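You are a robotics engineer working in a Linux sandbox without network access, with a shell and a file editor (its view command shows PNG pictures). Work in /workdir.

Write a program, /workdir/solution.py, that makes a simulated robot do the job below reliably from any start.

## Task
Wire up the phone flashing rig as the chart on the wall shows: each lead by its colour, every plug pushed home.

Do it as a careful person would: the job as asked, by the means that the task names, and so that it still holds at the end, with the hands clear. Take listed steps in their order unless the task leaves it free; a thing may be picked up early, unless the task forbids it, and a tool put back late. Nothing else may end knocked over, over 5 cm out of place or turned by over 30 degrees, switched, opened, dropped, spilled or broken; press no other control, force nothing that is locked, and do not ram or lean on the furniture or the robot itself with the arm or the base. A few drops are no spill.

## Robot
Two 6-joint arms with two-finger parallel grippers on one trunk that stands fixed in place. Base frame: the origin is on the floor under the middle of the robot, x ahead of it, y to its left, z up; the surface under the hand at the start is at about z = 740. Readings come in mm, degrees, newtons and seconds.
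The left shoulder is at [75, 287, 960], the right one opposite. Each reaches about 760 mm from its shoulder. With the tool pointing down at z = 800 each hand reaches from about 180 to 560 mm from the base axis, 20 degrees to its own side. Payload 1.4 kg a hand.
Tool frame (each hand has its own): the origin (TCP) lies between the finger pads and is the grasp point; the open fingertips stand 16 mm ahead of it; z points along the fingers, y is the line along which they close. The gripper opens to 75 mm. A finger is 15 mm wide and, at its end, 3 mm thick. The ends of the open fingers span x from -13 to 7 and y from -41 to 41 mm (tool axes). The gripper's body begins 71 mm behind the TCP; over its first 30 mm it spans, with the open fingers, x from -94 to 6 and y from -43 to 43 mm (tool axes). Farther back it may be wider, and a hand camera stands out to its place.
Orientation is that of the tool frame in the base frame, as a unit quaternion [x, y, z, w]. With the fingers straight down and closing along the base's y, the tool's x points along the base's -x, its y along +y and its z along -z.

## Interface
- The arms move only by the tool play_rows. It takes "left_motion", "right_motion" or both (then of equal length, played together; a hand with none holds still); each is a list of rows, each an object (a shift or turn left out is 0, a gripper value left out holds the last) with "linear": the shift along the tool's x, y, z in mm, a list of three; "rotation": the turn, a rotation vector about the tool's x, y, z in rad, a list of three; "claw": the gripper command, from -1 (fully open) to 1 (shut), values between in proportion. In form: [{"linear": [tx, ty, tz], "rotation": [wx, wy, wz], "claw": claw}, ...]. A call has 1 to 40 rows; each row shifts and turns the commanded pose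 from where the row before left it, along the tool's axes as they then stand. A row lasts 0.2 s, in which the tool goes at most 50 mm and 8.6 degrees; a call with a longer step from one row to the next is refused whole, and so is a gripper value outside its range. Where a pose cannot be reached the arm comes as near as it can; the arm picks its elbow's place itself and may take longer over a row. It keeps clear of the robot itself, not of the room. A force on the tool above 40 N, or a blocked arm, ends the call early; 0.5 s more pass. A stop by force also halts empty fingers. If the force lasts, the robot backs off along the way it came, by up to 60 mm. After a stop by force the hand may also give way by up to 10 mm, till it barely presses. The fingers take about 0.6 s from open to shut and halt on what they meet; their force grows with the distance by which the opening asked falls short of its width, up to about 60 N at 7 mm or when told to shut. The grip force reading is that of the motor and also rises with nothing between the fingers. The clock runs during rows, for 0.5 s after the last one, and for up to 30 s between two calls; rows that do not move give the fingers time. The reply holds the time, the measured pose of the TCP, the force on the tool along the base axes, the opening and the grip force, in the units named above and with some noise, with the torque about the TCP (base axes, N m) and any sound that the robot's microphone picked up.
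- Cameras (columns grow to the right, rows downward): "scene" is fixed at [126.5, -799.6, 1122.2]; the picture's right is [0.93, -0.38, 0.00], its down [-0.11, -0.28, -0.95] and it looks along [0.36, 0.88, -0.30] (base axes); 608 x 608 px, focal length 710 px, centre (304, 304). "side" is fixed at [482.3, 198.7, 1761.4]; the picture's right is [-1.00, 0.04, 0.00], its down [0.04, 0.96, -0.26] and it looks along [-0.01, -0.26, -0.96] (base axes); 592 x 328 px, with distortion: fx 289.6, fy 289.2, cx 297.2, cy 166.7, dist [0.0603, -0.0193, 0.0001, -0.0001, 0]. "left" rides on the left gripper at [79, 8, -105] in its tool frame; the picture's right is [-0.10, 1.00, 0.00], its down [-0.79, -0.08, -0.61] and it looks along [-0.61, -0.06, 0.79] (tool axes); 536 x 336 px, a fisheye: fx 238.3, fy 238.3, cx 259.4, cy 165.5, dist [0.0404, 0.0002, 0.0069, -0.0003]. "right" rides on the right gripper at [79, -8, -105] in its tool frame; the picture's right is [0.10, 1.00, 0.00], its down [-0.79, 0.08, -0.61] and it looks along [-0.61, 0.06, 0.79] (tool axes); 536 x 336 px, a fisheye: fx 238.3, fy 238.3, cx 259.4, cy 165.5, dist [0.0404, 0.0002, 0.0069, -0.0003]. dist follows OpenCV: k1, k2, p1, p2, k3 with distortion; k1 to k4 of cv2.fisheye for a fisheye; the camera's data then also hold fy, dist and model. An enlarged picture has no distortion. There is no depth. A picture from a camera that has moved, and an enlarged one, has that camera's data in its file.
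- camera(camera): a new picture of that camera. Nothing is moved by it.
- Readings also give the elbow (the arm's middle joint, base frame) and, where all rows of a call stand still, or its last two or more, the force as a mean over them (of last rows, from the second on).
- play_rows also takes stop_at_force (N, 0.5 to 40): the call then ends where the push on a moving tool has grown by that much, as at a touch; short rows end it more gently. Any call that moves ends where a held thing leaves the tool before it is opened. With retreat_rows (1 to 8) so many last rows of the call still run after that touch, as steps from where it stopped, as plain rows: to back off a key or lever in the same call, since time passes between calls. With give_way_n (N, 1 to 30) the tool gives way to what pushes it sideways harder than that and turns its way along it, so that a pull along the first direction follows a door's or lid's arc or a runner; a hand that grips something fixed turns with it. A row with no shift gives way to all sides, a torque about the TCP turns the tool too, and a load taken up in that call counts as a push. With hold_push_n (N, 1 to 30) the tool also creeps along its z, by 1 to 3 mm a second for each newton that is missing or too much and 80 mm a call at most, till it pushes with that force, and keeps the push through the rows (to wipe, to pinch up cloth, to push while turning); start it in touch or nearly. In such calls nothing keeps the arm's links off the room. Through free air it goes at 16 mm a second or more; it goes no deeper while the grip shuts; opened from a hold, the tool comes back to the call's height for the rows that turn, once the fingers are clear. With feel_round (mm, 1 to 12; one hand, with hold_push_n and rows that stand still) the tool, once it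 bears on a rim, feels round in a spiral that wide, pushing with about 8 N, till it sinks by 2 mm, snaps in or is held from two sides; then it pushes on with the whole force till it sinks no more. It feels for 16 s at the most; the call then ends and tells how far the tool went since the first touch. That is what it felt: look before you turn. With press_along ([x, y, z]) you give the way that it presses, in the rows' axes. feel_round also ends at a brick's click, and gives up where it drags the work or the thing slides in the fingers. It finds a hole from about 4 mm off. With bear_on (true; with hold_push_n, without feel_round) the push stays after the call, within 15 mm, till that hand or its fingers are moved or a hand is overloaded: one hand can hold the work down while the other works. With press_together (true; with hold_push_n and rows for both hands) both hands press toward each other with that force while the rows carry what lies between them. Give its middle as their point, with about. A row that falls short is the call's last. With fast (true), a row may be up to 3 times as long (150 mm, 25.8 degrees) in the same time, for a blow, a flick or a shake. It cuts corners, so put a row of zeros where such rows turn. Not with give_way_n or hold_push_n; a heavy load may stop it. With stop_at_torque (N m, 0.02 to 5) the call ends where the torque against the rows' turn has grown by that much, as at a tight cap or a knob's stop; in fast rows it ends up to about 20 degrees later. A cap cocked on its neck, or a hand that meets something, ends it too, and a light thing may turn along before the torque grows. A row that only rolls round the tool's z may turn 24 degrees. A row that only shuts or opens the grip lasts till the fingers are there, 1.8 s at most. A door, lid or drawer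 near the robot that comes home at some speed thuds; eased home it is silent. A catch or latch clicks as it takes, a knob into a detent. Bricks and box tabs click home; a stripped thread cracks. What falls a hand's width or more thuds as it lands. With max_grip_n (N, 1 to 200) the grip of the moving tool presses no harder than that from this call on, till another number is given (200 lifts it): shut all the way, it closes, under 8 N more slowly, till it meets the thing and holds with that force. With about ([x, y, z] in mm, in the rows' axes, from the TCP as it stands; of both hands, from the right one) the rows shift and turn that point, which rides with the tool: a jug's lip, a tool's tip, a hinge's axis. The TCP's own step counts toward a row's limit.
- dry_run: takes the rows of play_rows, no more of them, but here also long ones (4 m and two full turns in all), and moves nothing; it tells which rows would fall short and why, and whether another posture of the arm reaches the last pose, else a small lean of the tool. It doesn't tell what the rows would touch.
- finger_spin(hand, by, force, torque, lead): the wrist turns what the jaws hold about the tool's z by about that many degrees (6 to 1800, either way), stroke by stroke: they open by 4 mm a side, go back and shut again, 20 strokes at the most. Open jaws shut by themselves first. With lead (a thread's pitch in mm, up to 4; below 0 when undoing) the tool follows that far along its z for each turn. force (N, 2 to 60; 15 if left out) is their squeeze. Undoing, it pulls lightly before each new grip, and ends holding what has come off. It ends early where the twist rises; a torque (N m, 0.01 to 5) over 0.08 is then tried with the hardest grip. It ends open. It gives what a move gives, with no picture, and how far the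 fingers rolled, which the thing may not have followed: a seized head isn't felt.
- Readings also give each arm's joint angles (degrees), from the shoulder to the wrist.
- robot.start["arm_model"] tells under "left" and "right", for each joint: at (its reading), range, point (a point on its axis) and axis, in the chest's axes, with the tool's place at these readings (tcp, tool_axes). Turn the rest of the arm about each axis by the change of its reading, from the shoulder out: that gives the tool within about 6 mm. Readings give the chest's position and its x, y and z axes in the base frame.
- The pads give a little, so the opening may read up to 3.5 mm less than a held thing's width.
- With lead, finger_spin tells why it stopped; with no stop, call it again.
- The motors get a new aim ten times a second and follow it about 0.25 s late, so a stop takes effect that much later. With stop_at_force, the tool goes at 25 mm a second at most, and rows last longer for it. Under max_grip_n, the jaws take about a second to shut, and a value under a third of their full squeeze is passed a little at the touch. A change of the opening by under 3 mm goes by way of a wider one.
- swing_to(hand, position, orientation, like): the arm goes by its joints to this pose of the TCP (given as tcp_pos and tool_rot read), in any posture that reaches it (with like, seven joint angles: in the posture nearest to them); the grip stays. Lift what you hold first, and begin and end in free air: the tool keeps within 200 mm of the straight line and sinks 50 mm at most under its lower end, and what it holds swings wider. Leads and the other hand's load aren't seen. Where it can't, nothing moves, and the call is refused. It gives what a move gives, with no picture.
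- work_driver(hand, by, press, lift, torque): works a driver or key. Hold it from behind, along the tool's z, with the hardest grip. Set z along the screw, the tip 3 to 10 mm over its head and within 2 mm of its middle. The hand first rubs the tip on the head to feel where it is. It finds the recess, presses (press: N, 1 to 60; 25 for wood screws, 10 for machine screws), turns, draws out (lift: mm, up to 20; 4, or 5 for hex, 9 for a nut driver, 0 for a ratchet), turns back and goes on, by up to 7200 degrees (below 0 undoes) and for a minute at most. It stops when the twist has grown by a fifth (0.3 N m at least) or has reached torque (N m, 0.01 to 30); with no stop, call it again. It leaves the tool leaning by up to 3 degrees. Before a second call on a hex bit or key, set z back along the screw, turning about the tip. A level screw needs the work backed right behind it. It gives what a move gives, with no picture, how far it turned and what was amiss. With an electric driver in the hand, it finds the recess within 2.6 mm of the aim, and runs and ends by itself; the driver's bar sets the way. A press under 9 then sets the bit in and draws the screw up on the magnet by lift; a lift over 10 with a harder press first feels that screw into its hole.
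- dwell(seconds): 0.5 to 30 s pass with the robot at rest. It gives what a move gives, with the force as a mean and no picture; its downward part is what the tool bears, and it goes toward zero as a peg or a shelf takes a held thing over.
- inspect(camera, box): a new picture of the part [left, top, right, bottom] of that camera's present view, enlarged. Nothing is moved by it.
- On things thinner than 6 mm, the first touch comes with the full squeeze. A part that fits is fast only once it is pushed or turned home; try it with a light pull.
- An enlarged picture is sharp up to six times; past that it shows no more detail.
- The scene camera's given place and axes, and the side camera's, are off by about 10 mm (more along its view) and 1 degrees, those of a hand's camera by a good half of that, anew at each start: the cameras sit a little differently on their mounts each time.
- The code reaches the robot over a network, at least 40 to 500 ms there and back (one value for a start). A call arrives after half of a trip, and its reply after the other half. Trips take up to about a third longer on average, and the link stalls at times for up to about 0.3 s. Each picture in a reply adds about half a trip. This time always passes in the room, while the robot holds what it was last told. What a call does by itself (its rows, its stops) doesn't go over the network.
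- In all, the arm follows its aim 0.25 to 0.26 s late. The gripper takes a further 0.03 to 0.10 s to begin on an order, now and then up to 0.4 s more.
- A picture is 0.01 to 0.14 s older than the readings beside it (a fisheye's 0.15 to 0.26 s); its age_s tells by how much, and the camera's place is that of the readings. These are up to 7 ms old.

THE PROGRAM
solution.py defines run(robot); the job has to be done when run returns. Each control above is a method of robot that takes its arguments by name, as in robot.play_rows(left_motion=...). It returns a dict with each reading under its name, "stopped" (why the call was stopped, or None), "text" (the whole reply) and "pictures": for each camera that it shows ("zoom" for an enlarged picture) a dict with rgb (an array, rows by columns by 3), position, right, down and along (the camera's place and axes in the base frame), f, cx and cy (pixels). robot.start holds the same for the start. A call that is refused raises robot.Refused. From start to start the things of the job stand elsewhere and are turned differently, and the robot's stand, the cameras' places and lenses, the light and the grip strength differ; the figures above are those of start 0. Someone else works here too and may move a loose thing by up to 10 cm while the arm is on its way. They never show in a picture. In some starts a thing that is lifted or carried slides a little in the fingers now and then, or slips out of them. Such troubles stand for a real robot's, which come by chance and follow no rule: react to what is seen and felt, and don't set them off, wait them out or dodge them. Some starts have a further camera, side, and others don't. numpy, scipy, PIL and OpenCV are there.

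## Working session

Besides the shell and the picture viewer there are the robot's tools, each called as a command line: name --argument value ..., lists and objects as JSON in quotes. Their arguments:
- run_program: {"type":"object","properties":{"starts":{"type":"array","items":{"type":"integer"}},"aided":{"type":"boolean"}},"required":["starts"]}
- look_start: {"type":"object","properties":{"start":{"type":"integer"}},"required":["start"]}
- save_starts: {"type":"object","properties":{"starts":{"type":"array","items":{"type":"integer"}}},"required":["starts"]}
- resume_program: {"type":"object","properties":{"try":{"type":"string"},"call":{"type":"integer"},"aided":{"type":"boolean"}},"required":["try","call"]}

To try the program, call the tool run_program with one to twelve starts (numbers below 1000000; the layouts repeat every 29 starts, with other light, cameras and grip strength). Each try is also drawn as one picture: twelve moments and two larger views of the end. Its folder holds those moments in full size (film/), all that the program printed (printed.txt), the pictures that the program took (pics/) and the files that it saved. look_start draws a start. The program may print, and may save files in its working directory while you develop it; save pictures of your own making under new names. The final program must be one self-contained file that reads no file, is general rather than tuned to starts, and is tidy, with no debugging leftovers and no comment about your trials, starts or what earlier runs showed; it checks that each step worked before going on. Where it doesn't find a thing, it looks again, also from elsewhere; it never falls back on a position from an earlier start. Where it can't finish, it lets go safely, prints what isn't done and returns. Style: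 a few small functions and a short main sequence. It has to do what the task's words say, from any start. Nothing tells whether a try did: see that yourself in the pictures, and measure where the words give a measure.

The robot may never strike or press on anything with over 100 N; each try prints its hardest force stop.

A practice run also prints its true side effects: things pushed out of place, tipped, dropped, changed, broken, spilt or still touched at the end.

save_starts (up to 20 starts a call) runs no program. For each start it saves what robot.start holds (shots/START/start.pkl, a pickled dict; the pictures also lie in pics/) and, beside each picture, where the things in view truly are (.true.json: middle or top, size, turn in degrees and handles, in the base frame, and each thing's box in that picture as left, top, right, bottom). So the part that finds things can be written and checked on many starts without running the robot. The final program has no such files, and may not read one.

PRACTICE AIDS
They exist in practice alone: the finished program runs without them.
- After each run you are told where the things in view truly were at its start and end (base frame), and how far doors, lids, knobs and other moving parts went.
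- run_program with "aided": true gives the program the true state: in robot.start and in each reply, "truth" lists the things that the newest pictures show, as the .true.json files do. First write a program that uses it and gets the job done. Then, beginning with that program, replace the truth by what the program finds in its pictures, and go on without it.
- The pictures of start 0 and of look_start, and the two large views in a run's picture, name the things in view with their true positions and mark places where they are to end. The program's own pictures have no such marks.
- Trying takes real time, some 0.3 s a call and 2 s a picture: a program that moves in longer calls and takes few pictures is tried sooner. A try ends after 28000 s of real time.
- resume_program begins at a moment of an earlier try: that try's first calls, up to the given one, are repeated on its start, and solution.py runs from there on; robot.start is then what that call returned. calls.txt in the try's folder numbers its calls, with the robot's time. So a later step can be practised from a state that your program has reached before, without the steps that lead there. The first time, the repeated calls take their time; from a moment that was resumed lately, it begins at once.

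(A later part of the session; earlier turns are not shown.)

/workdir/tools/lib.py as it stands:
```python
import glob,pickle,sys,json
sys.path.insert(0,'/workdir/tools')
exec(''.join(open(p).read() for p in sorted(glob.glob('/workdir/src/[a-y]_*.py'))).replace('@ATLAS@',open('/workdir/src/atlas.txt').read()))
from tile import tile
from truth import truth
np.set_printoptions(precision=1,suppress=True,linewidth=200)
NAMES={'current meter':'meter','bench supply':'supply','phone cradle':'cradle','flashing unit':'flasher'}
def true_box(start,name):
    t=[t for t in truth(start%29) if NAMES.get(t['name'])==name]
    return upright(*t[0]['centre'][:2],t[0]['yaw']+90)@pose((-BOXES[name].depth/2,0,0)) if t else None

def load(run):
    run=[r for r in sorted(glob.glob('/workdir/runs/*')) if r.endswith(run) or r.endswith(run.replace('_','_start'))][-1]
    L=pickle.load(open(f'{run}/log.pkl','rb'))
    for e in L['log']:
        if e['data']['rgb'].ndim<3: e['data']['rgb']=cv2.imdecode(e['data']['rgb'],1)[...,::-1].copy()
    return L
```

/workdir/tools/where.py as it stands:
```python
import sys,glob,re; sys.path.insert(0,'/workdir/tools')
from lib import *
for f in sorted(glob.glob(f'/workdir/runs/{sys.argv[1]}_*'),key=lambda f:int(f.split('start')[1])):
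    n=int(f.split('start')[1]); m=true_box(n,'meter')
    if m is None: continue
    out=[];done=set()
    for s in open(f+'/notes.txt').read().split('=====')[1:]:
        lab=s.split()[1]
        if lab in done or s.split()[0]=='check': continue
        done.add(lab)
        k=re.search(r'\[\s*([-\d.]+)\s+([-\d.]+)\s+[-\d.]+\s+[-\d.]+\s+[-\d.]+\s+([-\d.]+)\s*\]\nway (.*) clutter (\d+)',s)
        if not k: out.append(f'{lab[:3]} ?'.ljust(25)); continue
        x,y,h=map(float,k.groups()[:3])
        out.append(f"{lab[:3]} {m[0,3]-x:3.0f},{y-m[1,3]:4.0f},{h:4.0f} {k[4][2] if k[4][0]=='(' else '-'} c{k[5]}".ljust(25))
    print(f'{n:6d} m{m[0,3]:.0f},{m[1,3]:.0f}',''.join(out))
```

run_program --starts '[18,21,22,23,24,27,28,7,14,17,20,5]'

```text
start 18: the program ran to its end; ended at 1508 s after 1034 calls; force stops 0; side effects: none; picture: runs/024_start18/film.png
truly, at the start (base frame, mm): red lead middle [453.0, 117.0, 742.0]; red plug middle [452.0, 363.0, 745.0], turned 0.0 degrees; red plug middle [457.0, -129.0, 745.0], turned -180.0 degrees; orange lead middle [354.0, 61.0, 742.0]; orange plug middle [322.0, 306.0, 745.0], turned 8.0 degrees; orange plug middle [390.0, -183.0, 745.0], turned -172.0 degrees; white lead middle [438.0, -95.0, 743.0]; white plug middle [476.0, 149.0, 746.0], turned -17.0 degrees; white plug middle [418.0, -339.0, 744.0], turned 175.0 degrees; green lead middle [306.0, -97.0, 742.0]; green plug middle [305.0, 148.0, 744.0], turned 7.0 degrees; green plug middle [281.0, -342.0, 745.0], turned 173.0 degrees; bench supply middle [558.0, 85.0, 795.0], turned -90.0 degrees; current meter middle [548.0, 271.0, 788.0], turned -76.0 degrees; phone cradle middle [559.0, -90.0, 776.0], turned -90.0 degrees; flashing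 unit middle [550.0, -277.0, 783.0], turned -99.0 degrees
truly, at the end (base frame, mm): red lead middle [397.0, 160.0, 756.0]; red plug middle [474.0, 119.0, 776.0], turned -92.0 degrees; orange lead middle [376.0, 97.0, 754.0]; orange plug middle [488.0, 253.0, 775.0], turned -87.0 degrees; orange plug middle [474.0, -54.0, 766.0], turned -91.0 degrees; white lead middle [380.0, -56.0, 760.0]; white plug middle [424.0, 17.0, 753.0], turned -90.0 degrees; white plug middle [480.0, -231.0, 776.0], turned -101.0 degrees; green lead middle [352.0, -193.0, 760.0]; green plug middle [473.0, -112.0, 802.0], turned -90.0 degrees; green plug middle [471.0, -299.0, 776.0], turned -99.0 degrees; flashing unit middle [550.0, -277.0, 783.0], turned -99.0 degrees; current meter middle [562.0, 288.0, 788.0], turned -88.0 degrees; phone cradle middle [559.0, -90.0, 776.0], turned -90.0 degrees; bench supply middle [559.0, 83.0, 795.0], turned -89.0 degrees
Stopped: dev time limit
Not done: red lead to meter IN, white lead to supply USB.

start 21: the program ran to its end; ended at 860 s after 662 calls; force stops 0; side effects: none; picture: runs/024_start21/film.png
truly, at the start (base frame, mm): red lead middle [485.0, 54.0, 742.0]; red plug middle [487.0, 301.0, 745.0], turned -1.0 degrees; red plug middle [483.0, -193.0, 745.0], turned 179.0 degrees; orange lead middle [417.0, -3.0, 744.0]; orange plug middle [433.0, 243.0, 745.0], turned -1.0 degrees; orange plug middle [380.0, -248.0, 745.0], turned 165.0 degrees; white lead middle [427.0, -81.0, 742.0]; white plug middle [390.0, 163.0, 745.0], turned 6.0 degrees; white plug middle [477.0, -320.0, 744.0], turned -170.0 degrees; green lead middle [426.0, -241.0, 742.0]; green plug middle [362.0, -4.0, 744.0],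 turned 15.0 degrees; green plug middle [489.0, -479.0, 745.0], turned -165.0 degrees; bench supply middle [593.0, -11.0, 795.0], turned -91.0 degrees; current meter middle [595.0, 165.0, 788.0], turned -85.0 degrees; phone cradle middle [602.0, -196.0, 776.0], turned -93.0 degrees
truly, at the end (base frame, mm): red lead middle [397.0, 88.0, 755.0]; red plug middle [518.0, 190.0, 776.0], turned -86.0 degrees; red plug middle [509.0, 26.0, 776.0], turned -90.0 degrees; orange lead middle [429.0, 21.0, 762.0]; orange plug middle [524.0, 127.0, 776.0], turned -85.0 degrees; white lead middle [407.0, -188.0, 754.0]; white plug middle [508.0, -46.0, 775.0], turned -91.0 degrees; white plug middle [528.0, -328.0, 776.0], turned -94.0 degrees; green lead middle [374.0, -262.0, 761.0]; green plug middle [431.0, -141.0, 802.0], turned -109.0 degrees; green plug middle [524.0, -396.0, 776.0], turned -94.0 degrees; flashing unit middle [601.0, -368.0, 782.0], turned -94.0 degrees; current meter middle [595.0, 165.0, 787.0], turned -85.0 degrees; phone cradle middle [519.0, -148.0, 776.0], turned -109.0 degrees
All four leads are plugged in as the chart shows.

start 22: the program ran to its end; ended at 1146 s after 701 calls; force stops 0; side effects: none; picture: runs/024_start22/film.png
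truly, at the start (base frame, mm): red lead middle [427.0, 32.0, 743.0]; red plug middle [429.0, 279.0, 745.0], turned 0.0 degrees; red plug middle [426.0, -215.0, 746.0], turned -179.0 degrees; orange lead middle [329.0, 55.0, 743.0]; orange plug middle [354.0, 300.0, 745.0], turned -5.0 degrees; orange plug middle [309.0, -190.0, 745.0], turned 179.0 degrees; white lead middle [440.0, -108.0, 742.0]; white plug middle [454.0, 138.0, 745.0], turned -4.0 degrees; white plug middle [424.0, -352.0, 744.0], turned 177.0 degrees; green lead middle [308.0, -70.0, 742.0]; green plug middle [270.0, 171.0, 744.0], turned 10.0 degrees; green plug middle [351.0, -313.0, 745.0], turned -170.0 degrees; bench supply middle [559.0, 85.0, 795.0], turned -90.0 degrees; current meter middle [554.0, 254.0, 788.0], turned -88.0 degrees; phone cradle middle [552.0, -88.0, 776.0], turned -89.0 degrees; flashing unit middle [541.0, -285.0, 783.0], turned -105.0 degrees
truly, at the end (base frame, mm): red lead middle [354.0, 190.0, 755.0]; red plug middle [479.0, 282.0, 776.0], turned -87.0 degrees; red plug middle [475.0, 121.0, 776.0], turned -91.0 degrees; orange lead middle [363.0, 73.0, 760.0]; orange plug middle [481.0, 218.0, 776.0], turned -87.0 degrees; orange plug middle [469.0, -61.0, 767.0], turned -88.0 degrees; white lead middle [363.0, -84.0, 757.0]; white plug middle [474.0, 49.0, 776.0], turned -90.0 degrees; white plug middle [476.0, -232.0, 775.0], turned -105.0 degrees; green lead middle [344.0, -189.0, 764.0]; green plug middle [470.0, -118.0, 803.0], turned -89.0 degrees; green plug middle [460.0, -299.0, 775.0], turned -103.0 degrees; flashing unit middle [541.0, -285.0, 783.0], turned -105.0 degrees; current meter middle [554.0, 253.0, 788.0], turned -88.0 degrees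; phone cradle middle [556.0, -91.0, 776.0], turned -86.0 degrees; bench supply middle [559.0, 85.0, 795.0], turned -90.0 degrees
All four leads are plugged in as the chart shows.

start 23: the program ran to its end; ended at 1057 s after 632 calls; force stops 0; side effects: none; picture: runs/024_start23/film.png
truly, at the start (base frame, mm): red lead middle [417.0, 14.0, 742.0]; red plug middle [395.0, 259.0, 745.0], turned 6.0 degrees; red plug middle [438.0, -232.0, 745.0], turned -175.0 degrees; orange lead middle [327.0, -18.0, 743.0]; orange plug middle [342.0, 228.0, 745.0], turned -3.0 degrees; orange plug middle [303.0, -264.0, 746.0], turned 170.0 degrees; white lead middle [402.0, -95.0, 742.0]; white plug middle [392.0, 152.0, 745.0], turned 2.0 degrees; white plug middle [410.0, -340.0, 744.0], turned -178.0 degrees; green lead middle [313.0, -195.0, 742.0]; green plug middle [293.0, 49.0, 744.0], turned 5.0 degrees; green plug middle [332.0, -441.0, 745.0], turned -175.0 degrees; phone cradle middle [555.0, -186.0, 776.0], turned -92.0 degrees; bench supply middle [559.0, -15.0, 795.0], turned -90.0 degrees; current meter middle [561.0, 148.0, 788.0], turned -92.0 degrees; flashing unit middle [551.0, -360.0, 783.0], turned -90.0 degrees
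truly, at the end (base frame, mm): red lead middle [364.0, 86.0, 755.0]; red plug middle [488.0, 182.0, 775.0], turned -92.0 degrees; red plug middle [475.0, 21.0, 776.0], turned -91.0 degrees; orange lead middle [365.0, -19.0, 758.0]; orange plug middle [486.0, 118.0, 776.0], turned -90.0 degrees; orange plug middle [473.0, -144.0, 767.0], turned -95.0 degrees; white lead middle [362.0, -195.0, 759.0]; white plug middle [473.0, -52.0, 777.0], turned -86.0 degrees; white plug middle [475.0, -326.0, 776.0], turned -89.0 degrees; green lead middle [353.0, -291.0, 762.0]; green plug middle [469.0, -202.0, 802.0], turned -94.0 degrees; green plug middle [476.0, -394.0, 776.0], turned -90.0 degrees; flashing unit middle [551.0, -360.0, 782.0], turned -90.0 degrees; phone cradle middle [556.0, -185.0, 776.0], turned -93.0 degrees; current meter middle [561.0, 148.0, 788.0], turned -92.0 degrees; bench supply middle [559.0, -15.0, 795.0], turned -90.0 degrees
All four leads are plugged in as the chart shows.

start 24: the program ran to its end; ended at 840 s after 623 calls; force stops 0; side effects: none; picture: runs/024_start24/film.png
truly, at the start (base frame, mm): red lead middle [432.0, 166.0, 743.0]; red plug middle [443.0, 412.0, 745.0], turned -4.0 degrees; red plug middle [446.0, -77.0, 746.0], turned -159.0 degrees; orange lead middle [417.0, 42.0, 743.0]; orange plug middle [416.0, 287.0, 745.0], turned -2.0 degrees; orange plug middle [428.0, -204.0, 745.0], turned -176.0 degrees; white lead middle [338.0, 44.0, 742.0]; white plug middle [358.0, 290.0, 745.0], turned -5.0 degrees; white plug middle [316.0, -200.0, 744.0], turned 175.0 degrees; green lead middle [370.0, -121.0, 743.0]; green plug middle [335.0, 122.0, 745.0], turned 11.0 degrees; green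 plug middle [403.0, -365.0, 745.0], turned -172.0 degrees; current meter middle [545.0, 240.0, 788.0], turned -95.0 degrees; phone cradle middle [559.0, -90.0, 776.0], turned -90.0 degrees; flashing unit middle [548.0, -259.0, 783.0], turned -100.0 degrees; bench supply middle [559.0, 80.0, 795.0], turned -90.0 degrees
truly, at the end (base frame, mm): red lead middle [351.0, 211.0, 756.0]; red plug middle [474.0, 279.0, 776.0], turned -95.0 degrees; red plug middle [475.0, 118.0, 776.0], turned -91.0 degrees; orange lead middle [360.0, 79.0, 752.0]; orange plug middle [468.0, 215.0, 776.0], turned -95.0 degrees; orange plug middle [475.0, -54.0, 766.0], turned -89.0 degrees; white lead middle [362.0, -83.0, 757.0]; white plug middle [475.0, 46.0, 776.0], turned -92.0 degrees; white plug middle [478.0, -213.0, 776.0], turned -98.0 degrees; green lead middle [349.0, -187.0, 771.0]; green plug middle [473.0, -112.0, 803.0], turned 91.0 degrees; green plug middle [469.0, -279.0, 776.0], turned -100.0 degrees; current meter middle [545.0, 240.0, 788.0], turned -95.0 degrees; flashing unit middle [548.0, -259.0, 783.0], turned -100.0 degrees; bench supply middle [560.0, 82.0, 795.0], turned -90.0 degrees; phone cradle middle [559.0, -90.0, 776.0], turned -90.0 degrees
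All four leads are plugged in as the chart shows.

start 27: the program ran to its end; ended at 748 s after 566 calls; force stops 0; side effects: none; picture: runs/024_start27/film.png
truly, at the start (base frame, mm): red lead middle [480.0, 152.0, 742.0]; red plug middle [469.0, 399.0, 745.0], turned 2.0 degrees; red plug middle [490.0, -94.0, 745.0], turned -178.0 degrees; orange lead middle [400.0, 106.0, 742.0]; orange plug middle [389.0, 353.0, 745.0], turned 3.0 degrees; orange plug middle [411.0, -140.0, 745.0], turned -177.0 degrees; white lead middle [439.0, -43.0, 742.0]; white plug middle [447.0, 204.0, 745.0], turned -2.0 degrees; white plug middle [429.0, -287.0, 744.0], turned 178.0 degrees; green lead middle [393.0, -113.0, 742.0]; green plug middle [392.0, 133.0, 744.0], turned 1.0 degrees; green plug middle [392.0, -359.0, 745.0], turned 180.0 degrees; bench supply middle [601.0, 82.0, 795.0], turned -88.0 degrees; current meter middle [603.0, 245.0, 788.0], turned -89.0 degrees; phone cradle middle [604.0, -85.0, 776.0], turned -92.0 degrees; flashing unit middle [593.0, -244.0, 783.0], turned -85.0 degrees
truly, at the end (base frame, mm): red lead middle [411.0, 193.0, 756.0]; red plug middle [544.0, 282.0, 776.0], turned -94.0 degrees; red plug middle [515.0, 115.0, 776.0], turned -88.0 degrees; orange lead middle [417.0, 93.0, 757.0]; orange plug middle [540.0, 218.0, 776.0], turned -94.0 degrees; orange plug middle [520.0, -47.0, 766.0], turned -93.0 degrees; white lead middle [402.0, -94.0, 757.0]; white plug middle [518.0, 42.0, 776.0], turned -84.0 degrees; white plug middle [515.0, -217.0, 776.0], turned -85.0 degrees; green lead middle [399.0, -189.0, 764.0]; green plug middle [518.0, -105.0, 803.0], turned -91.0 degrees; green plug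 middle [522.0, -285.0, 776.0], turned -85.0 degrees; flashing unit middle [593.0, -244.0, 782.0], turned -85.0 degrees; current meter middle [616.0, 245.0, 788.0], turned -94.0 degrees; bench supply middle [601.0, 82.0, 795.0], turned -88.0 degrees; phone cradle middle [604.0, -85.0, 776.0], turned -92.0 degrees
All four leads are plugged in as the chart shows.

start 28: the program ran to its end; ended at 889 s after 659 calls; force stops 0; side effects: none; picture: runs/024_start28/film.png
truly, at the start (base frame, mm): red lead middle [440.0, 127.0, 743.0]; red plug middle [444.0, 373.0, 745.0], turned -1.0 degrees; red plug middle [424.0, -119.0, 746.0], turned 169.0 degrees; orange lead middle [343.0, 63.0, 742.0]; orange plug middle [314.0, 308.0, 745.0], turned 7.0 degrees; orange plug middle [376.0, -182.0, 745.0], turned -173.0 degrees; white lead middle [405.0, 34.0, 742.0]; white plug middle [353.0, 276.0, 745.0], turned 12.0 degrees; white plug middle [455.0, -205.0, 744.0], turned -169.0 degrees; green lead middle [257.0, 48.0, 742.0]; green plug middle [274.0, 292.0, 744.0], turned -4.0 degrees; green plug middle [239.0, -198.0, 745.0], turned 176.0 degrees; bench supply middle [559.0, 85.0, 795.0], turned -90.0 degrees; current meter middle [569.0, 251.0, 788.0], turned -90.0 degrees; phone cradle middle [559.0, -90.0, 776.0], turned -90.0 degrees; flashing unit middle [553.0, -260.0, 783.0], turned -89.0 degrees
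truly, at the end (base frame, mm): red lead middle [370.0, 179.0, 756.0]; red plug middle [495.0, 283.0, 776.0], turned -90.0 degrees; red plug middle [474.0, 121.0, 776.0], turned -90.0 degrees; orange lead middle [375.0, 82.0, 758.0]; orange plug middle [495.0, 219.0, 776.0], turned -90.0 degrees; orange plug middle [474.0, -55.0, 766.0], turned -91.0 degrees; white lead middle [365.0, -99.0, 756.0]; white plug middle [475.0, 49.0, 776.0], turned -90.0 degrees; white plug middle [476.0, -227.0, 776.0], turned -89.0 degrees; green lead middle [366.0, -171.0, 766.0]; green plug middle [474.0, -113.0, 803.0], turned -91.0 degrees; green plug middle [479.0, -295.0, 776.0], turned -89.0 degrees; flashing unit middle [553.0, -260.0, 783.0], turned -89.0 degrees; current meter middle [570.0, 251.0, 788.0], turned -90.0 degrees; phone cradle middle [560.0, -91.0, 776.0], turned -90.0 degrees; bench supply middle [559.0, 85.0, 795.0], turned -90.0 degrees
All four leads are plugged in as the chart shows.

start 7: the program ran to its end; ended at 1124 s after 766 calls; force stops 0; side effects: none; picture: runs/024_start7/film.png
truly, at the start (base frame, mm): red lead middle [480.0, -18.0, 743.0]; red plug middle [491.0, 228.0, 746.0], turned -2.0 degrees; red plug middle [444.0, -261.0, 746.0], turned 164.0 degrees; orange lead middle [423.0, 59.0, 743.0]; orange plug middle [407.0, 303.0, 745.0], turned -5.0 degrees; orange plug middle [487.0, -178.0, 746.0], turned -158.0 degrees; white lead middle [462.0, -92.0, 742.0]; white plug middle [452.0, 153.0, 745.0], turned 4.0 degrees; white plug middle [485.0, -334.0, 744.0], turned -179.0 degrees; green lead middle [370.0, -102.0, 743.0]; green plug middle [458.0, 121.0, 750.0], turned -37.0 degrees; green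 plug middle [329.0, -344.0, 745.0], turned 170.0 degrees; bench supply middle [591.0, 42.0, 795.0], turned -80.0 degrees; phone cradle middle [600.0, -146.0, 776.0], turned -90.0 degrees; current meter middle [619.0, 205.0, 788.0], turned -90.0 degrees; flashing unit middle [596.0, -320.0, 783.0], turned -97.0 degrees
truly, at the end (base frame, mm): red lead middle [430.0, 88.0, 760.0]; red plug middle [545.0, 236.0, 775.0], turned -86.0 degrees; red plug middle [500.0, 60.0, 776.0], turned -81.0 degrees; orange lead middle [421.0, 36.0, 755.0]; orange plug middle [545.0, 174.0, 776.0], turned -91.0 degrees; orange plug middle [516.0, -109.0, 767.0], turned -93.0 degrees; white lead middle [406.0, -154.0, 755.0]; white plug middle [514.0, -12.0, 776.0], turned -78.0 degrees; white plug middle [525.0, -278.0, 776.0], turned -97.0 degrees; green lead middle [399.0, -229.0, 761.0]; green plug middle [515.0, -167.0, 803.0], turned -92.0 degrees; green plug middle [519.0, -346.0, 776.0], turned -96.0 degrees; flashing unit middle [597.0, -321.0, 783.0], turned -97.0 degrees; phone cradle middle [601.0, -146.0, 776.0], turned -90.0 degrees; current meter middle [619.0, 205.0, 787.0], turned -90.0 degrees
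All four leads are plugged in as the chart shows.

start 14: the program ran to its end; ended at 839 s after 611 calls; force stops 0; side effects: none; picture: runs/024_start14/film.png
truly, at the start (base frame, mm): red lead middle [430.0, 215.0, 742.0]; red plug middle [426.0, 462.0, 745.0], turned 1.0 degrees; red plug middle [433.0, -31.0, 745.0], turned -179.0 degrees; orange lead middle [333.0, 129.0, 743.0]; orange plug middle [365.0, 373.0, 745.0], turned 0.0 degrees; orange plug middle [297.0, -114.0, 745.0], turned 175.0 degrees; white lead middle [370.0, 125.0, 742.0]; white plug middle [307.0, 363.0, 745.0], turned 13.0 degrees; white plug middle [431.0, -113.0, 744.0], turned -165.0 degrees; green lead middle [360.0, -42.0, 743.0]; green plug middle [305.0, 196.0, 744.0], turned 7.0 degrees; green plug middle [417.0, -281.0, 745.0], turned -169.0 degrees; bench supply middle [547.0, 190.0, 795.0], turned -92.0 degrees; current meter middle [544.0, 346.0, 788.0], turned -83.0 degrees; phone cradle middle [559.0, 8.0, 776.0], turned -91.0 degrees; flashing unit middle [563.0, -152.0, 783.0], turned -92.0 degrees
truly, at the end (base frame, mm): red lead middle [369.0, 243.0, 758.0]; red plug middle [467.0, 368.0, 776.0], turned -82.0 degrees; red plug middle [464.0, 229.0, 776.0], turned -91.0 degrees; orange lead middle [370.0, 145.0, 754.0]; orange plug middle [475.0, 304.0, 776.0], turned -81.0 degrees; white lead middle [364.0, 12.0, 755.0]; white plug middle [461.0, 157.0, 776.0], turned -92.0 degrees; white plug middle [489.0, -116.0, 775.0], turned -92.0 degrees; green lead middle [374.0, -59.0, 759.0]; green plug middle [472.0, -11.0, 804.0], turned -94.0 degrees; green plug middle [488.0, -184.0, 776.0], turned -92.0 degrees; current meter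 middle [544.0, 346.0, 788.0], turned -82.0 degrees; bench supply middle [547.0, 190.0, 795.0], turned -92.0 degrees; flashing unit middle [563.0, -152.0, 782.0], turned -92.0 degrees
All four leads are plugged in as the chart shows.

start 17: the program ran to its end; ended at 1509 s after 887 calls; force stops 1, the hardest at 40 N; side effects: none; picture: runs/024_start17/film.png
truly, at the start (base frame, mm): red lead middle [446.0, 13.0, 742.0]; red plug middle [444.0, 260.0, 745.0], turned 1.0 degrees; red plug middle [449.0, -234.0, 745.0], turned -179.0 degrees; orange lead middle [351.0, 159.0, 743.0]; orange plug middle [385.0, 402.0, 745.0], turned -9.0 degrees; orange plug middle [261.0, -61.0, 746.0], turned 131.0 degrees; white lead middle [418.0, -77.0, 742.0]; white plug middle [412.0, 170.0, 745.0], turned 1.0 degrees; white plug middle [424.0, -322.0, 744.0], turned -179.0 degrees; green lead middle [306.0, -25.0, 742.0]; green plug middle [322.0, 210.0, 744.0], turned -21.0 degrees; green plug middle [289.0, -262.0, 745.0], turned 163.0 degrees; bench supply middle [559.0, 85.0, 795.0], turned -90.0 degrees; current meter middle [556.0, 261.0, 788.0], turned -79.0 degrees; phone cradle middle [536.0, -88.0, 776.0], turned -86.0 degrees; flashing unit middle [559.0, -253.0, 783.0], turned -93.0 degrees
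truly, at the end (base frame, mm): red lead middle [356.0, 169.0, 758.0]; red plug middle [477.0, 279.0, 776.0], turned 100.0 degrees; red plug middle [475.0, 121.0, 776.0], turned 90.0 degrees; orange lead middle [361.0, 84.0, 758.0]; orange plug middle [489.0, 216.0, 775.0], turned -80.0 degrees; orange plug middle [450.0, -58.0, 766.0], turned -88.0 degrees; white lead middle [409.0, 94.0, 759.0]; white plug middle [473.0, 52.0, 776.0], turned -98.0 degrees; white plug middle [482.0, 12.0, 744.0], turned 177.0 degrees; green lead middle [346.0, -215.0, 771.0]; green plug middle [452.0, -116.0, 803.0], turned 95.0 degrees; green plug middle [483.0, -282.0, 776.0], turned -93.0 degrees; current meter middle [557.0, 261.0, 787.0], turned -79.0 degrees; flashing unit middle [559.0, -253.0, 782.0], turned -93.0 degrees; phone cradle middle [537.0, -88.0, 776.0], turned -86.0 degrees; bench supply middle [559.0, 85.0, 795.0], turned -90.0 degrees
Stopped: dev time limit
Not done: white lead to flasher POWER.

start 20: the program ran to its end; ended at 862 s after 625 calls; force stops 0; side effects: none; picture: runs/024_start20/film.png
truly, at the start (base frame, mm): red lead middle [431.0, 80.0, 742.0]; red plug middle [436.0, 326.0, 745.0], turned -1.0 degrees; red plug middle [435.0, -167.0, 745.0], turned -175.0 degrees; orange lead middle [352.0, -12.0, 742.0]; orange plug middle [405.0, 228.0, 745.0], turned -13.0 degrees; orange plug middle [304.0, -255.0, 745.0], turned 168.0 degrees; white lead middle [422.0, -105.0, 743.0]; white plug middle [414.0, 141.0, 747.0], turned -3.0 degrees; white plug middle [448.0, -348.0, 744.0], turned -173.0 degrees; green lead middle [258.0, -25.0, 742.0]; green plug middle [276.0, 219.0, 744.0], turned -4.0 degrees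; green plug middle [239.0, -271.0, 745.0], turned 176.0 degrees; bench supply middle [545.0, 48.0, 795.0], turned -84.0 degrees; phone cradle middle [559.0, -140.0, 776.0], turned -90.0 degrees; flashing unit middle [541.0, -310.0, 783.0], turned -88.0 degrees; current meter middle [555.0, 208.0, 788.0], turned -83.0 degrees
truly, at the end (base frame, mm): red lead middle [353.0, 125.0, 756.0]; red plug middle [478.0, 230.0, 776.0], turned -83.0 degrees; red plug middle [457.0, 75.0, 776.0], turned -85.0 degrees; orange lead middle [368.0, 16.0, 760.0]; orange plug middle [486.0, 165.0, 776.0], turned -80.0 degrees; orange plug middle [475.0, -103.0, 767.0], turned -90.0 degrees; white lead middle [354.0, -141.0, 755.0]; white plug middle [464.0, 4.0, 776.0], turned -87.0 degrees; white plug middle [464.0, -278.0, 775.0], turned -89.0 degrees; green lead middle [350.0, -243.0, 764.0]; green plug middle [473.0, -161.0, 803.0], turned -92.0 degrees; green plug middle [467.0, -346.0, 776.0], turned -88.0 degrees; flashing unit middle [541.0, -310.0, 783.0], turned -88.0 degrees; current meter middle [556.0, 208.0, 787.0], turned -82.0 degrees; phone cradle middle [560.0, -140.0, 776.0], turned -90.0 degrees; bench supply middle [545.0, 48.0, 795.0], turned -84.0 degrees
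All four leads are plugged in as the chart shows.

start 5: the program ran to its end; ended at 769 s after 558 calls; force stops 0; side effects: none; picture: runs/024_start5/film.png
truly, at the start (base frame, mm): red lead middle [423.0, 25.0, 743.0]; red plug middle [384.0, 266.0, 745.0], turned 4.0 degrees; red plug middle [443.0, -217.0, 745.0], turned 172.0 degrees; orange lead middle [353.0, -8.0, 742.0]; orange plug middle [342.0, 238.0, 745.0], turned -2.0 degrees; orange plug middle [370.0, -254.0, 745.0], turned -177.0 degrees; white lead middle [414.0, -143.0, 742.0]; white plug middle [440.0, 101.0, 745.0], turned -9.0 degrees; white plug middle [417.0, -386.0, 744.0], turned -179.0 degrees; green lead middle [312.0, -90.0, 743.0]; green plug middle [352.0, 151.0, 745.0], turned -14.0 degrees; green plug middle [278.0, -334.0, 745.0], turned 172.0 degrees; bench supply middle [540.0, -17.0, 795.0], turned -94.0 degrees; phone cradle middle [559.0, -184.0, 776.0], turned -89.0 degrees; current meter middle [561.0, 157.0, 788.0], turned -90.0 degrees; flashing unit middle [569.0, -360.0, 783.0], turned -90.0 degrees
truly, at the end (base frame, mm): red lead middle [360.0, 83.0, 754.0]; red plug middle [492.0, 187.0, 776.0], turned -88.0 degrees; red plug middle [458.0, 25.0, 775.0], turned -93.0 degrees; orange lead middle [371.0, -20.0, 760.0]; orange plug middle [494.0, 122.0, 776.0], turned -85.0 degrees; orange plug middle [474.0, -148.0, 767.0], turned -92.0 degrees; white lead middle [364.0, -196.0, 757.0]; white plug middle [452.0, -48.0, 777.0], turned -92.0 degrees; white plug middle [493.0, -326.0, 776.0], turned -90.0 degrees; green lead middle [362.0, -305.0, 769.0]; green plug middle [474.0, -207.0, 803.0], turned 91.0 degrees; green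 plug middle [494.0, -394.0, 777.0], turned -90.0 degrees; flashing unit middle [569.0, -360.0, 783.0], turned -90.0 degrees; phone cradle middle [559.0, -184.0, 776.0], turned -89.0 degrees; current meter middle [568.0, 158.0, 788.0], turned -88.0 degrees; bench supply middle [540.0, -17.0, 795.0], turned -94.0 degrees
All four leads are plugged in as the chart shows.
```

```bash
cd /workdir; python3 tools/story.py 024; python3 tools/where.py 024; grep -h "limit at 40" runs/024_*/notes.txt | wc -l
```

```text
## 5 | OUT@105 s | IN@177 s | DC@231 s | BATTERY@296 s | POWER@362 s | DATA@424 p s | PHONE@510 p s | USB@582 SANK s16 | check@661 => OK
## 7 | OUT@111 s | IN@165 s | DC@227 p s | BATTERY@312 s | POWER@372 s | DATA@436 F ent(True,0.99,-1.1,-14.93) s | PHONE@563 p F ent(True,4.95,1.87,-12.02) F ent(True,3.89,-2.59,-13.44) !plug would not go in | PHONE@717 relayL s | USB@826 p s | check@895 BATTERY:0.62/0.88 DC:2.06/0.91 reseat DC:0.9/0.9 OUT:1.14/0.87 reseat IN:1.52/0.87 reseat => OK
## 14 | OUT@108 s | IN@159 p s | DC@222 s | BATTERY@288 s | POWER@354 s | DATA@423 p s | PHONE@496 p F ent(True,6.01,4.42,-9.96) s | USB@618 SANK s10 | check@698 USB:1.29/0.9 reseat => OK
## 17 | OUT@120 s | IN@184 relayL 40N s | DC@303 p s | BATTERY@405 p s | POWER@486 relayL relayL relayL !its plug lies out of reach | POWER@672 relayL relayL relayL !its plug lies out of reach | POWER@843 relayL relayL norelay !its plug lies out of reach | DATA@969 relayB p s | PHONE@1102 s | USB@1184 p s | check@1260 | POWER@1377 norelay !its plug lies out of reach | POWER@1404 norelay !its plug lies out of reach | POWER@1425 relayL norelay !its plug lies out of reach | check@1502 => Stopped: dev time limit
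Not done: white lead to flasher POWER.
## 18 | OUT@108 s | IN@160 p s | DC@226 s | BATTERY@314 s | POWER@379 s | DATA@443 s | PHONE@505 p s | USB@577 F ent(True,7.46,3.29,-12.38) F ent(True,5.63,1.01,-7.98) !plug would not go in | USB@726 !gap | USB@801 relayL F ent(True,7.94,5.29,-1.2) F ent(True,6.22,3.74,-2.57) !plug would not go in | check@1018 DC:1.55/0.91 reseat IN:0.9/0.78 reseat IN:1.79/0.83 reseat IN:2.03/0.8 | USB@1211 relayL !gap | USB@1343 relayL !gap | USB@1472 => Stopped: dev time limit
Not done: red lead to meter IN, white lead to supply USB.
## 20 | OUT@109 s | IN@163 p s | DC@225 s | BATTERY@301 s | POWER@373 s | DATA@438 p s | PHONE@513 p s | USB@576 p s | check@677 BATTERY:1.12/0.89 reseat USB:1.16/0.91 reseat => OK
## 21 | OUT@108 s | IN@153 p s | DC@213 s | BATTERY@277 s | POWER@331 s | DATA@392 s | PHONE@446 p s | USB@532 p F ent(True,-3.64,-0.56,-15.86) F ent(True,4.59,0.19,-2.7) None:1.76/0.66 reseat None:2.27/0.88 reseat s16 | check@739 refound !cradle cannot be seen refound !cradle cannot be seen => OK
## 22 | OUT@120 p s | IN@193 s | DC@257 p s | BATTERY@352 p s | POWER@449 s | DATA@523 s | PHONE@596 relayL relayL relayL !its plug lies out of reach | PHONE@742 relayL relayL p SANK s20 | USB@912 SANK s16 | check@1005 PHONE:0.68/0.88 BATTERY:0.68/0.88 => OK
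## 23 | OUT@122 s | IN@195 p s | DC@275 s | BATTERY@363 p F ent(True,13.08,2.09,-0.35) refound None:3.93/0.89 reseat s16 | POWER@546 s | DATA@620 s | PHONE@698 p s | USB@790 s | check@870 PHONE:1.0/0.89 reseat PHONE:0.67/0.88 BATTERY:0.79/0.89 USB:0.62/0.88 => OK
## 24 | OUT@105 p s | IN@164 s | DC@215 p s | BATTERY@288 s | POWER@345 relayB s | DATA@460 p s | PHONE@529 s | USB@608 SANK s20 | check@693 USB:3.34/0.89 reseat DC:0.66/0.9 => OK
## 27 | OUT@106 s | IN@156 F ent(True,-11.5,-3.2,-13.2) s | DC@245 s | BATTERY@303 p s | POWER@371 s | DATA@430 s | PHONE@489 p s | USB@576 p s | check@644 => OK
## 28 | OUT@104 s | IN@161 p s | DC@217 p s | BATTERY@304 s | POWER@360 s | DATA@418 relayL p s | PHONE@539 p SANK s24 | USB@642 p s | check@717 PHONE:2.36/0.81 reseat USB:1.16/0.89 reseat DC:0.61/0.9 => OK
     5 m501,157 OUT 157,  90,  86 r c0   IN 117, 116,  92 l c0    DC  67,-371, -83 l c0    BAT 146,-432, -90 l c0   POW 102,-570, -90 r c0   DAT 242,-511, -99 r c264 PHO 197,-414,  91 r c31  USB 110,-256,  30 r c0   
     7 m559,205 OUT 134,  91,  82 l c0   IN  49,  19,  86 l c0    DC 113,-396, -97 l c83   BAT  59,-407, -71 r c1   POW  75,-577, -89 r c0   DAT 230,-546, -87 r c0   PHO 169,-172,  57 r c135 USB 124,-207,  34 r c22  
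    14 m484,339 OUT 110,  41,  89 l c0   IN  46, 131,  89 l c26   DC  46,-378, -92 l c23   BAT 191,-461,-101 l c0   POW  51,-478, -77 r c0   DAT  71,-649, -80 r c79  PHO 158,-219,  99 r c106 USB 167,-186,  68 r c0   
    17 m497,250 OUT 105, 170,  81 l c0   IN  49,  28,  90 - c38   DC  67,-397, -70 l c49   BAT 188,-375, -70 l c0   POW  15,-254, -97 - c0   DAT 212,-526,-108 - c0   PHO 217,-364, 102 r c0   USB 131, -41,  44 l c83  
    18 m490,256 OUT 167,  57,  97 l c0   IN  34, 116,  88 l c34   DC  36,-384, -94 l c21   BAT 106,-451, -79 l c1   POW  85,-619, -96 r c0   DAT 222,-619, -98 r c0   PHO 219,-435,  67 r c37  USB 106,-267,  23 l c0   
    20 m495,201 OUT  87,  46,  78 l c0   IN  59, 153,  90 l c35   DC  50,-361, -88 l c0    BAT 175,-427, -82 l c0   POW  30,-558, -82 r c0   DAT 246,-483, -94 r c84  PHO 209,-356,  53 r c78  USB 121,-237,  56 r c0   
    21 m535,160 OUT 108, 113,  90 l c0   IN  54, 177,  91 l c32   DC  34,-336, -84 l c0    BAT 139,-406, -98 r c0   POW  35,-481, -78 r c0   DAT  18,-641, -73 r c0   PHO 162,-356,  83 r c0   USB  70,-275,  42 r c88  
    22 m494,252 OUT 145,  61,  84 l c68  IN  68,  42,  89 l c0    DC  85,-379, -74 l c0    BAT 189,-421, -80 l c19  POW  79,-625, -94 r c0   DAT 146,-586, -81 r c1   PHO 222,-365,  37 - c7   USB  92,-265,   6 l c0   
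    23 m501,150 OUT 154,  76,  84 r c0   IN 104, 105,  93 l c37   DC  73,-378, -79 l c0    BAT 216,-442,-103 l c0   POW 109,-525, -91 r c0   DAT 193,-623, -88 r c0   PHO 249,-433,  60 r c11  USB 143,-239,  40 r c0   
    24 m485,245 OUT  67,  59,  88 l c16  IN  39, 188,  87 l c0    DC  45,-331, -70 l c61   BAT  46,-305, -20 r c0   POW 162,-461, -94 - c0   DAT  72,-628, -81 r c141 PHO 149,-380,  84 r c0   USB 149,-266,  17 r c0   
    27 m543,244 OUT 159, 128,  93 l c0   IN  78, 179,  93 l c0    DC  43,-345, -85 l c0    BAT 118,-398, -77 l c35  POW 104,-542, -91 r c0   DAT 140,-616, -89 r c0   PHO 179,-339,  82 r c54  USB  91,-275,  43 r c0   
    28 m509,251 OUT 186,  63,  96 l c0   IN  53, 130,  88 l c32   DC  74,-376, -88 l c100  BAT 131,-449, -83 l c0   POW  50,-483, -76 r c0   DAT 270,-469, -96 - c95  PHO 216,-400,  35 r c76  USB 167,-223,  66 r c74  
1
```

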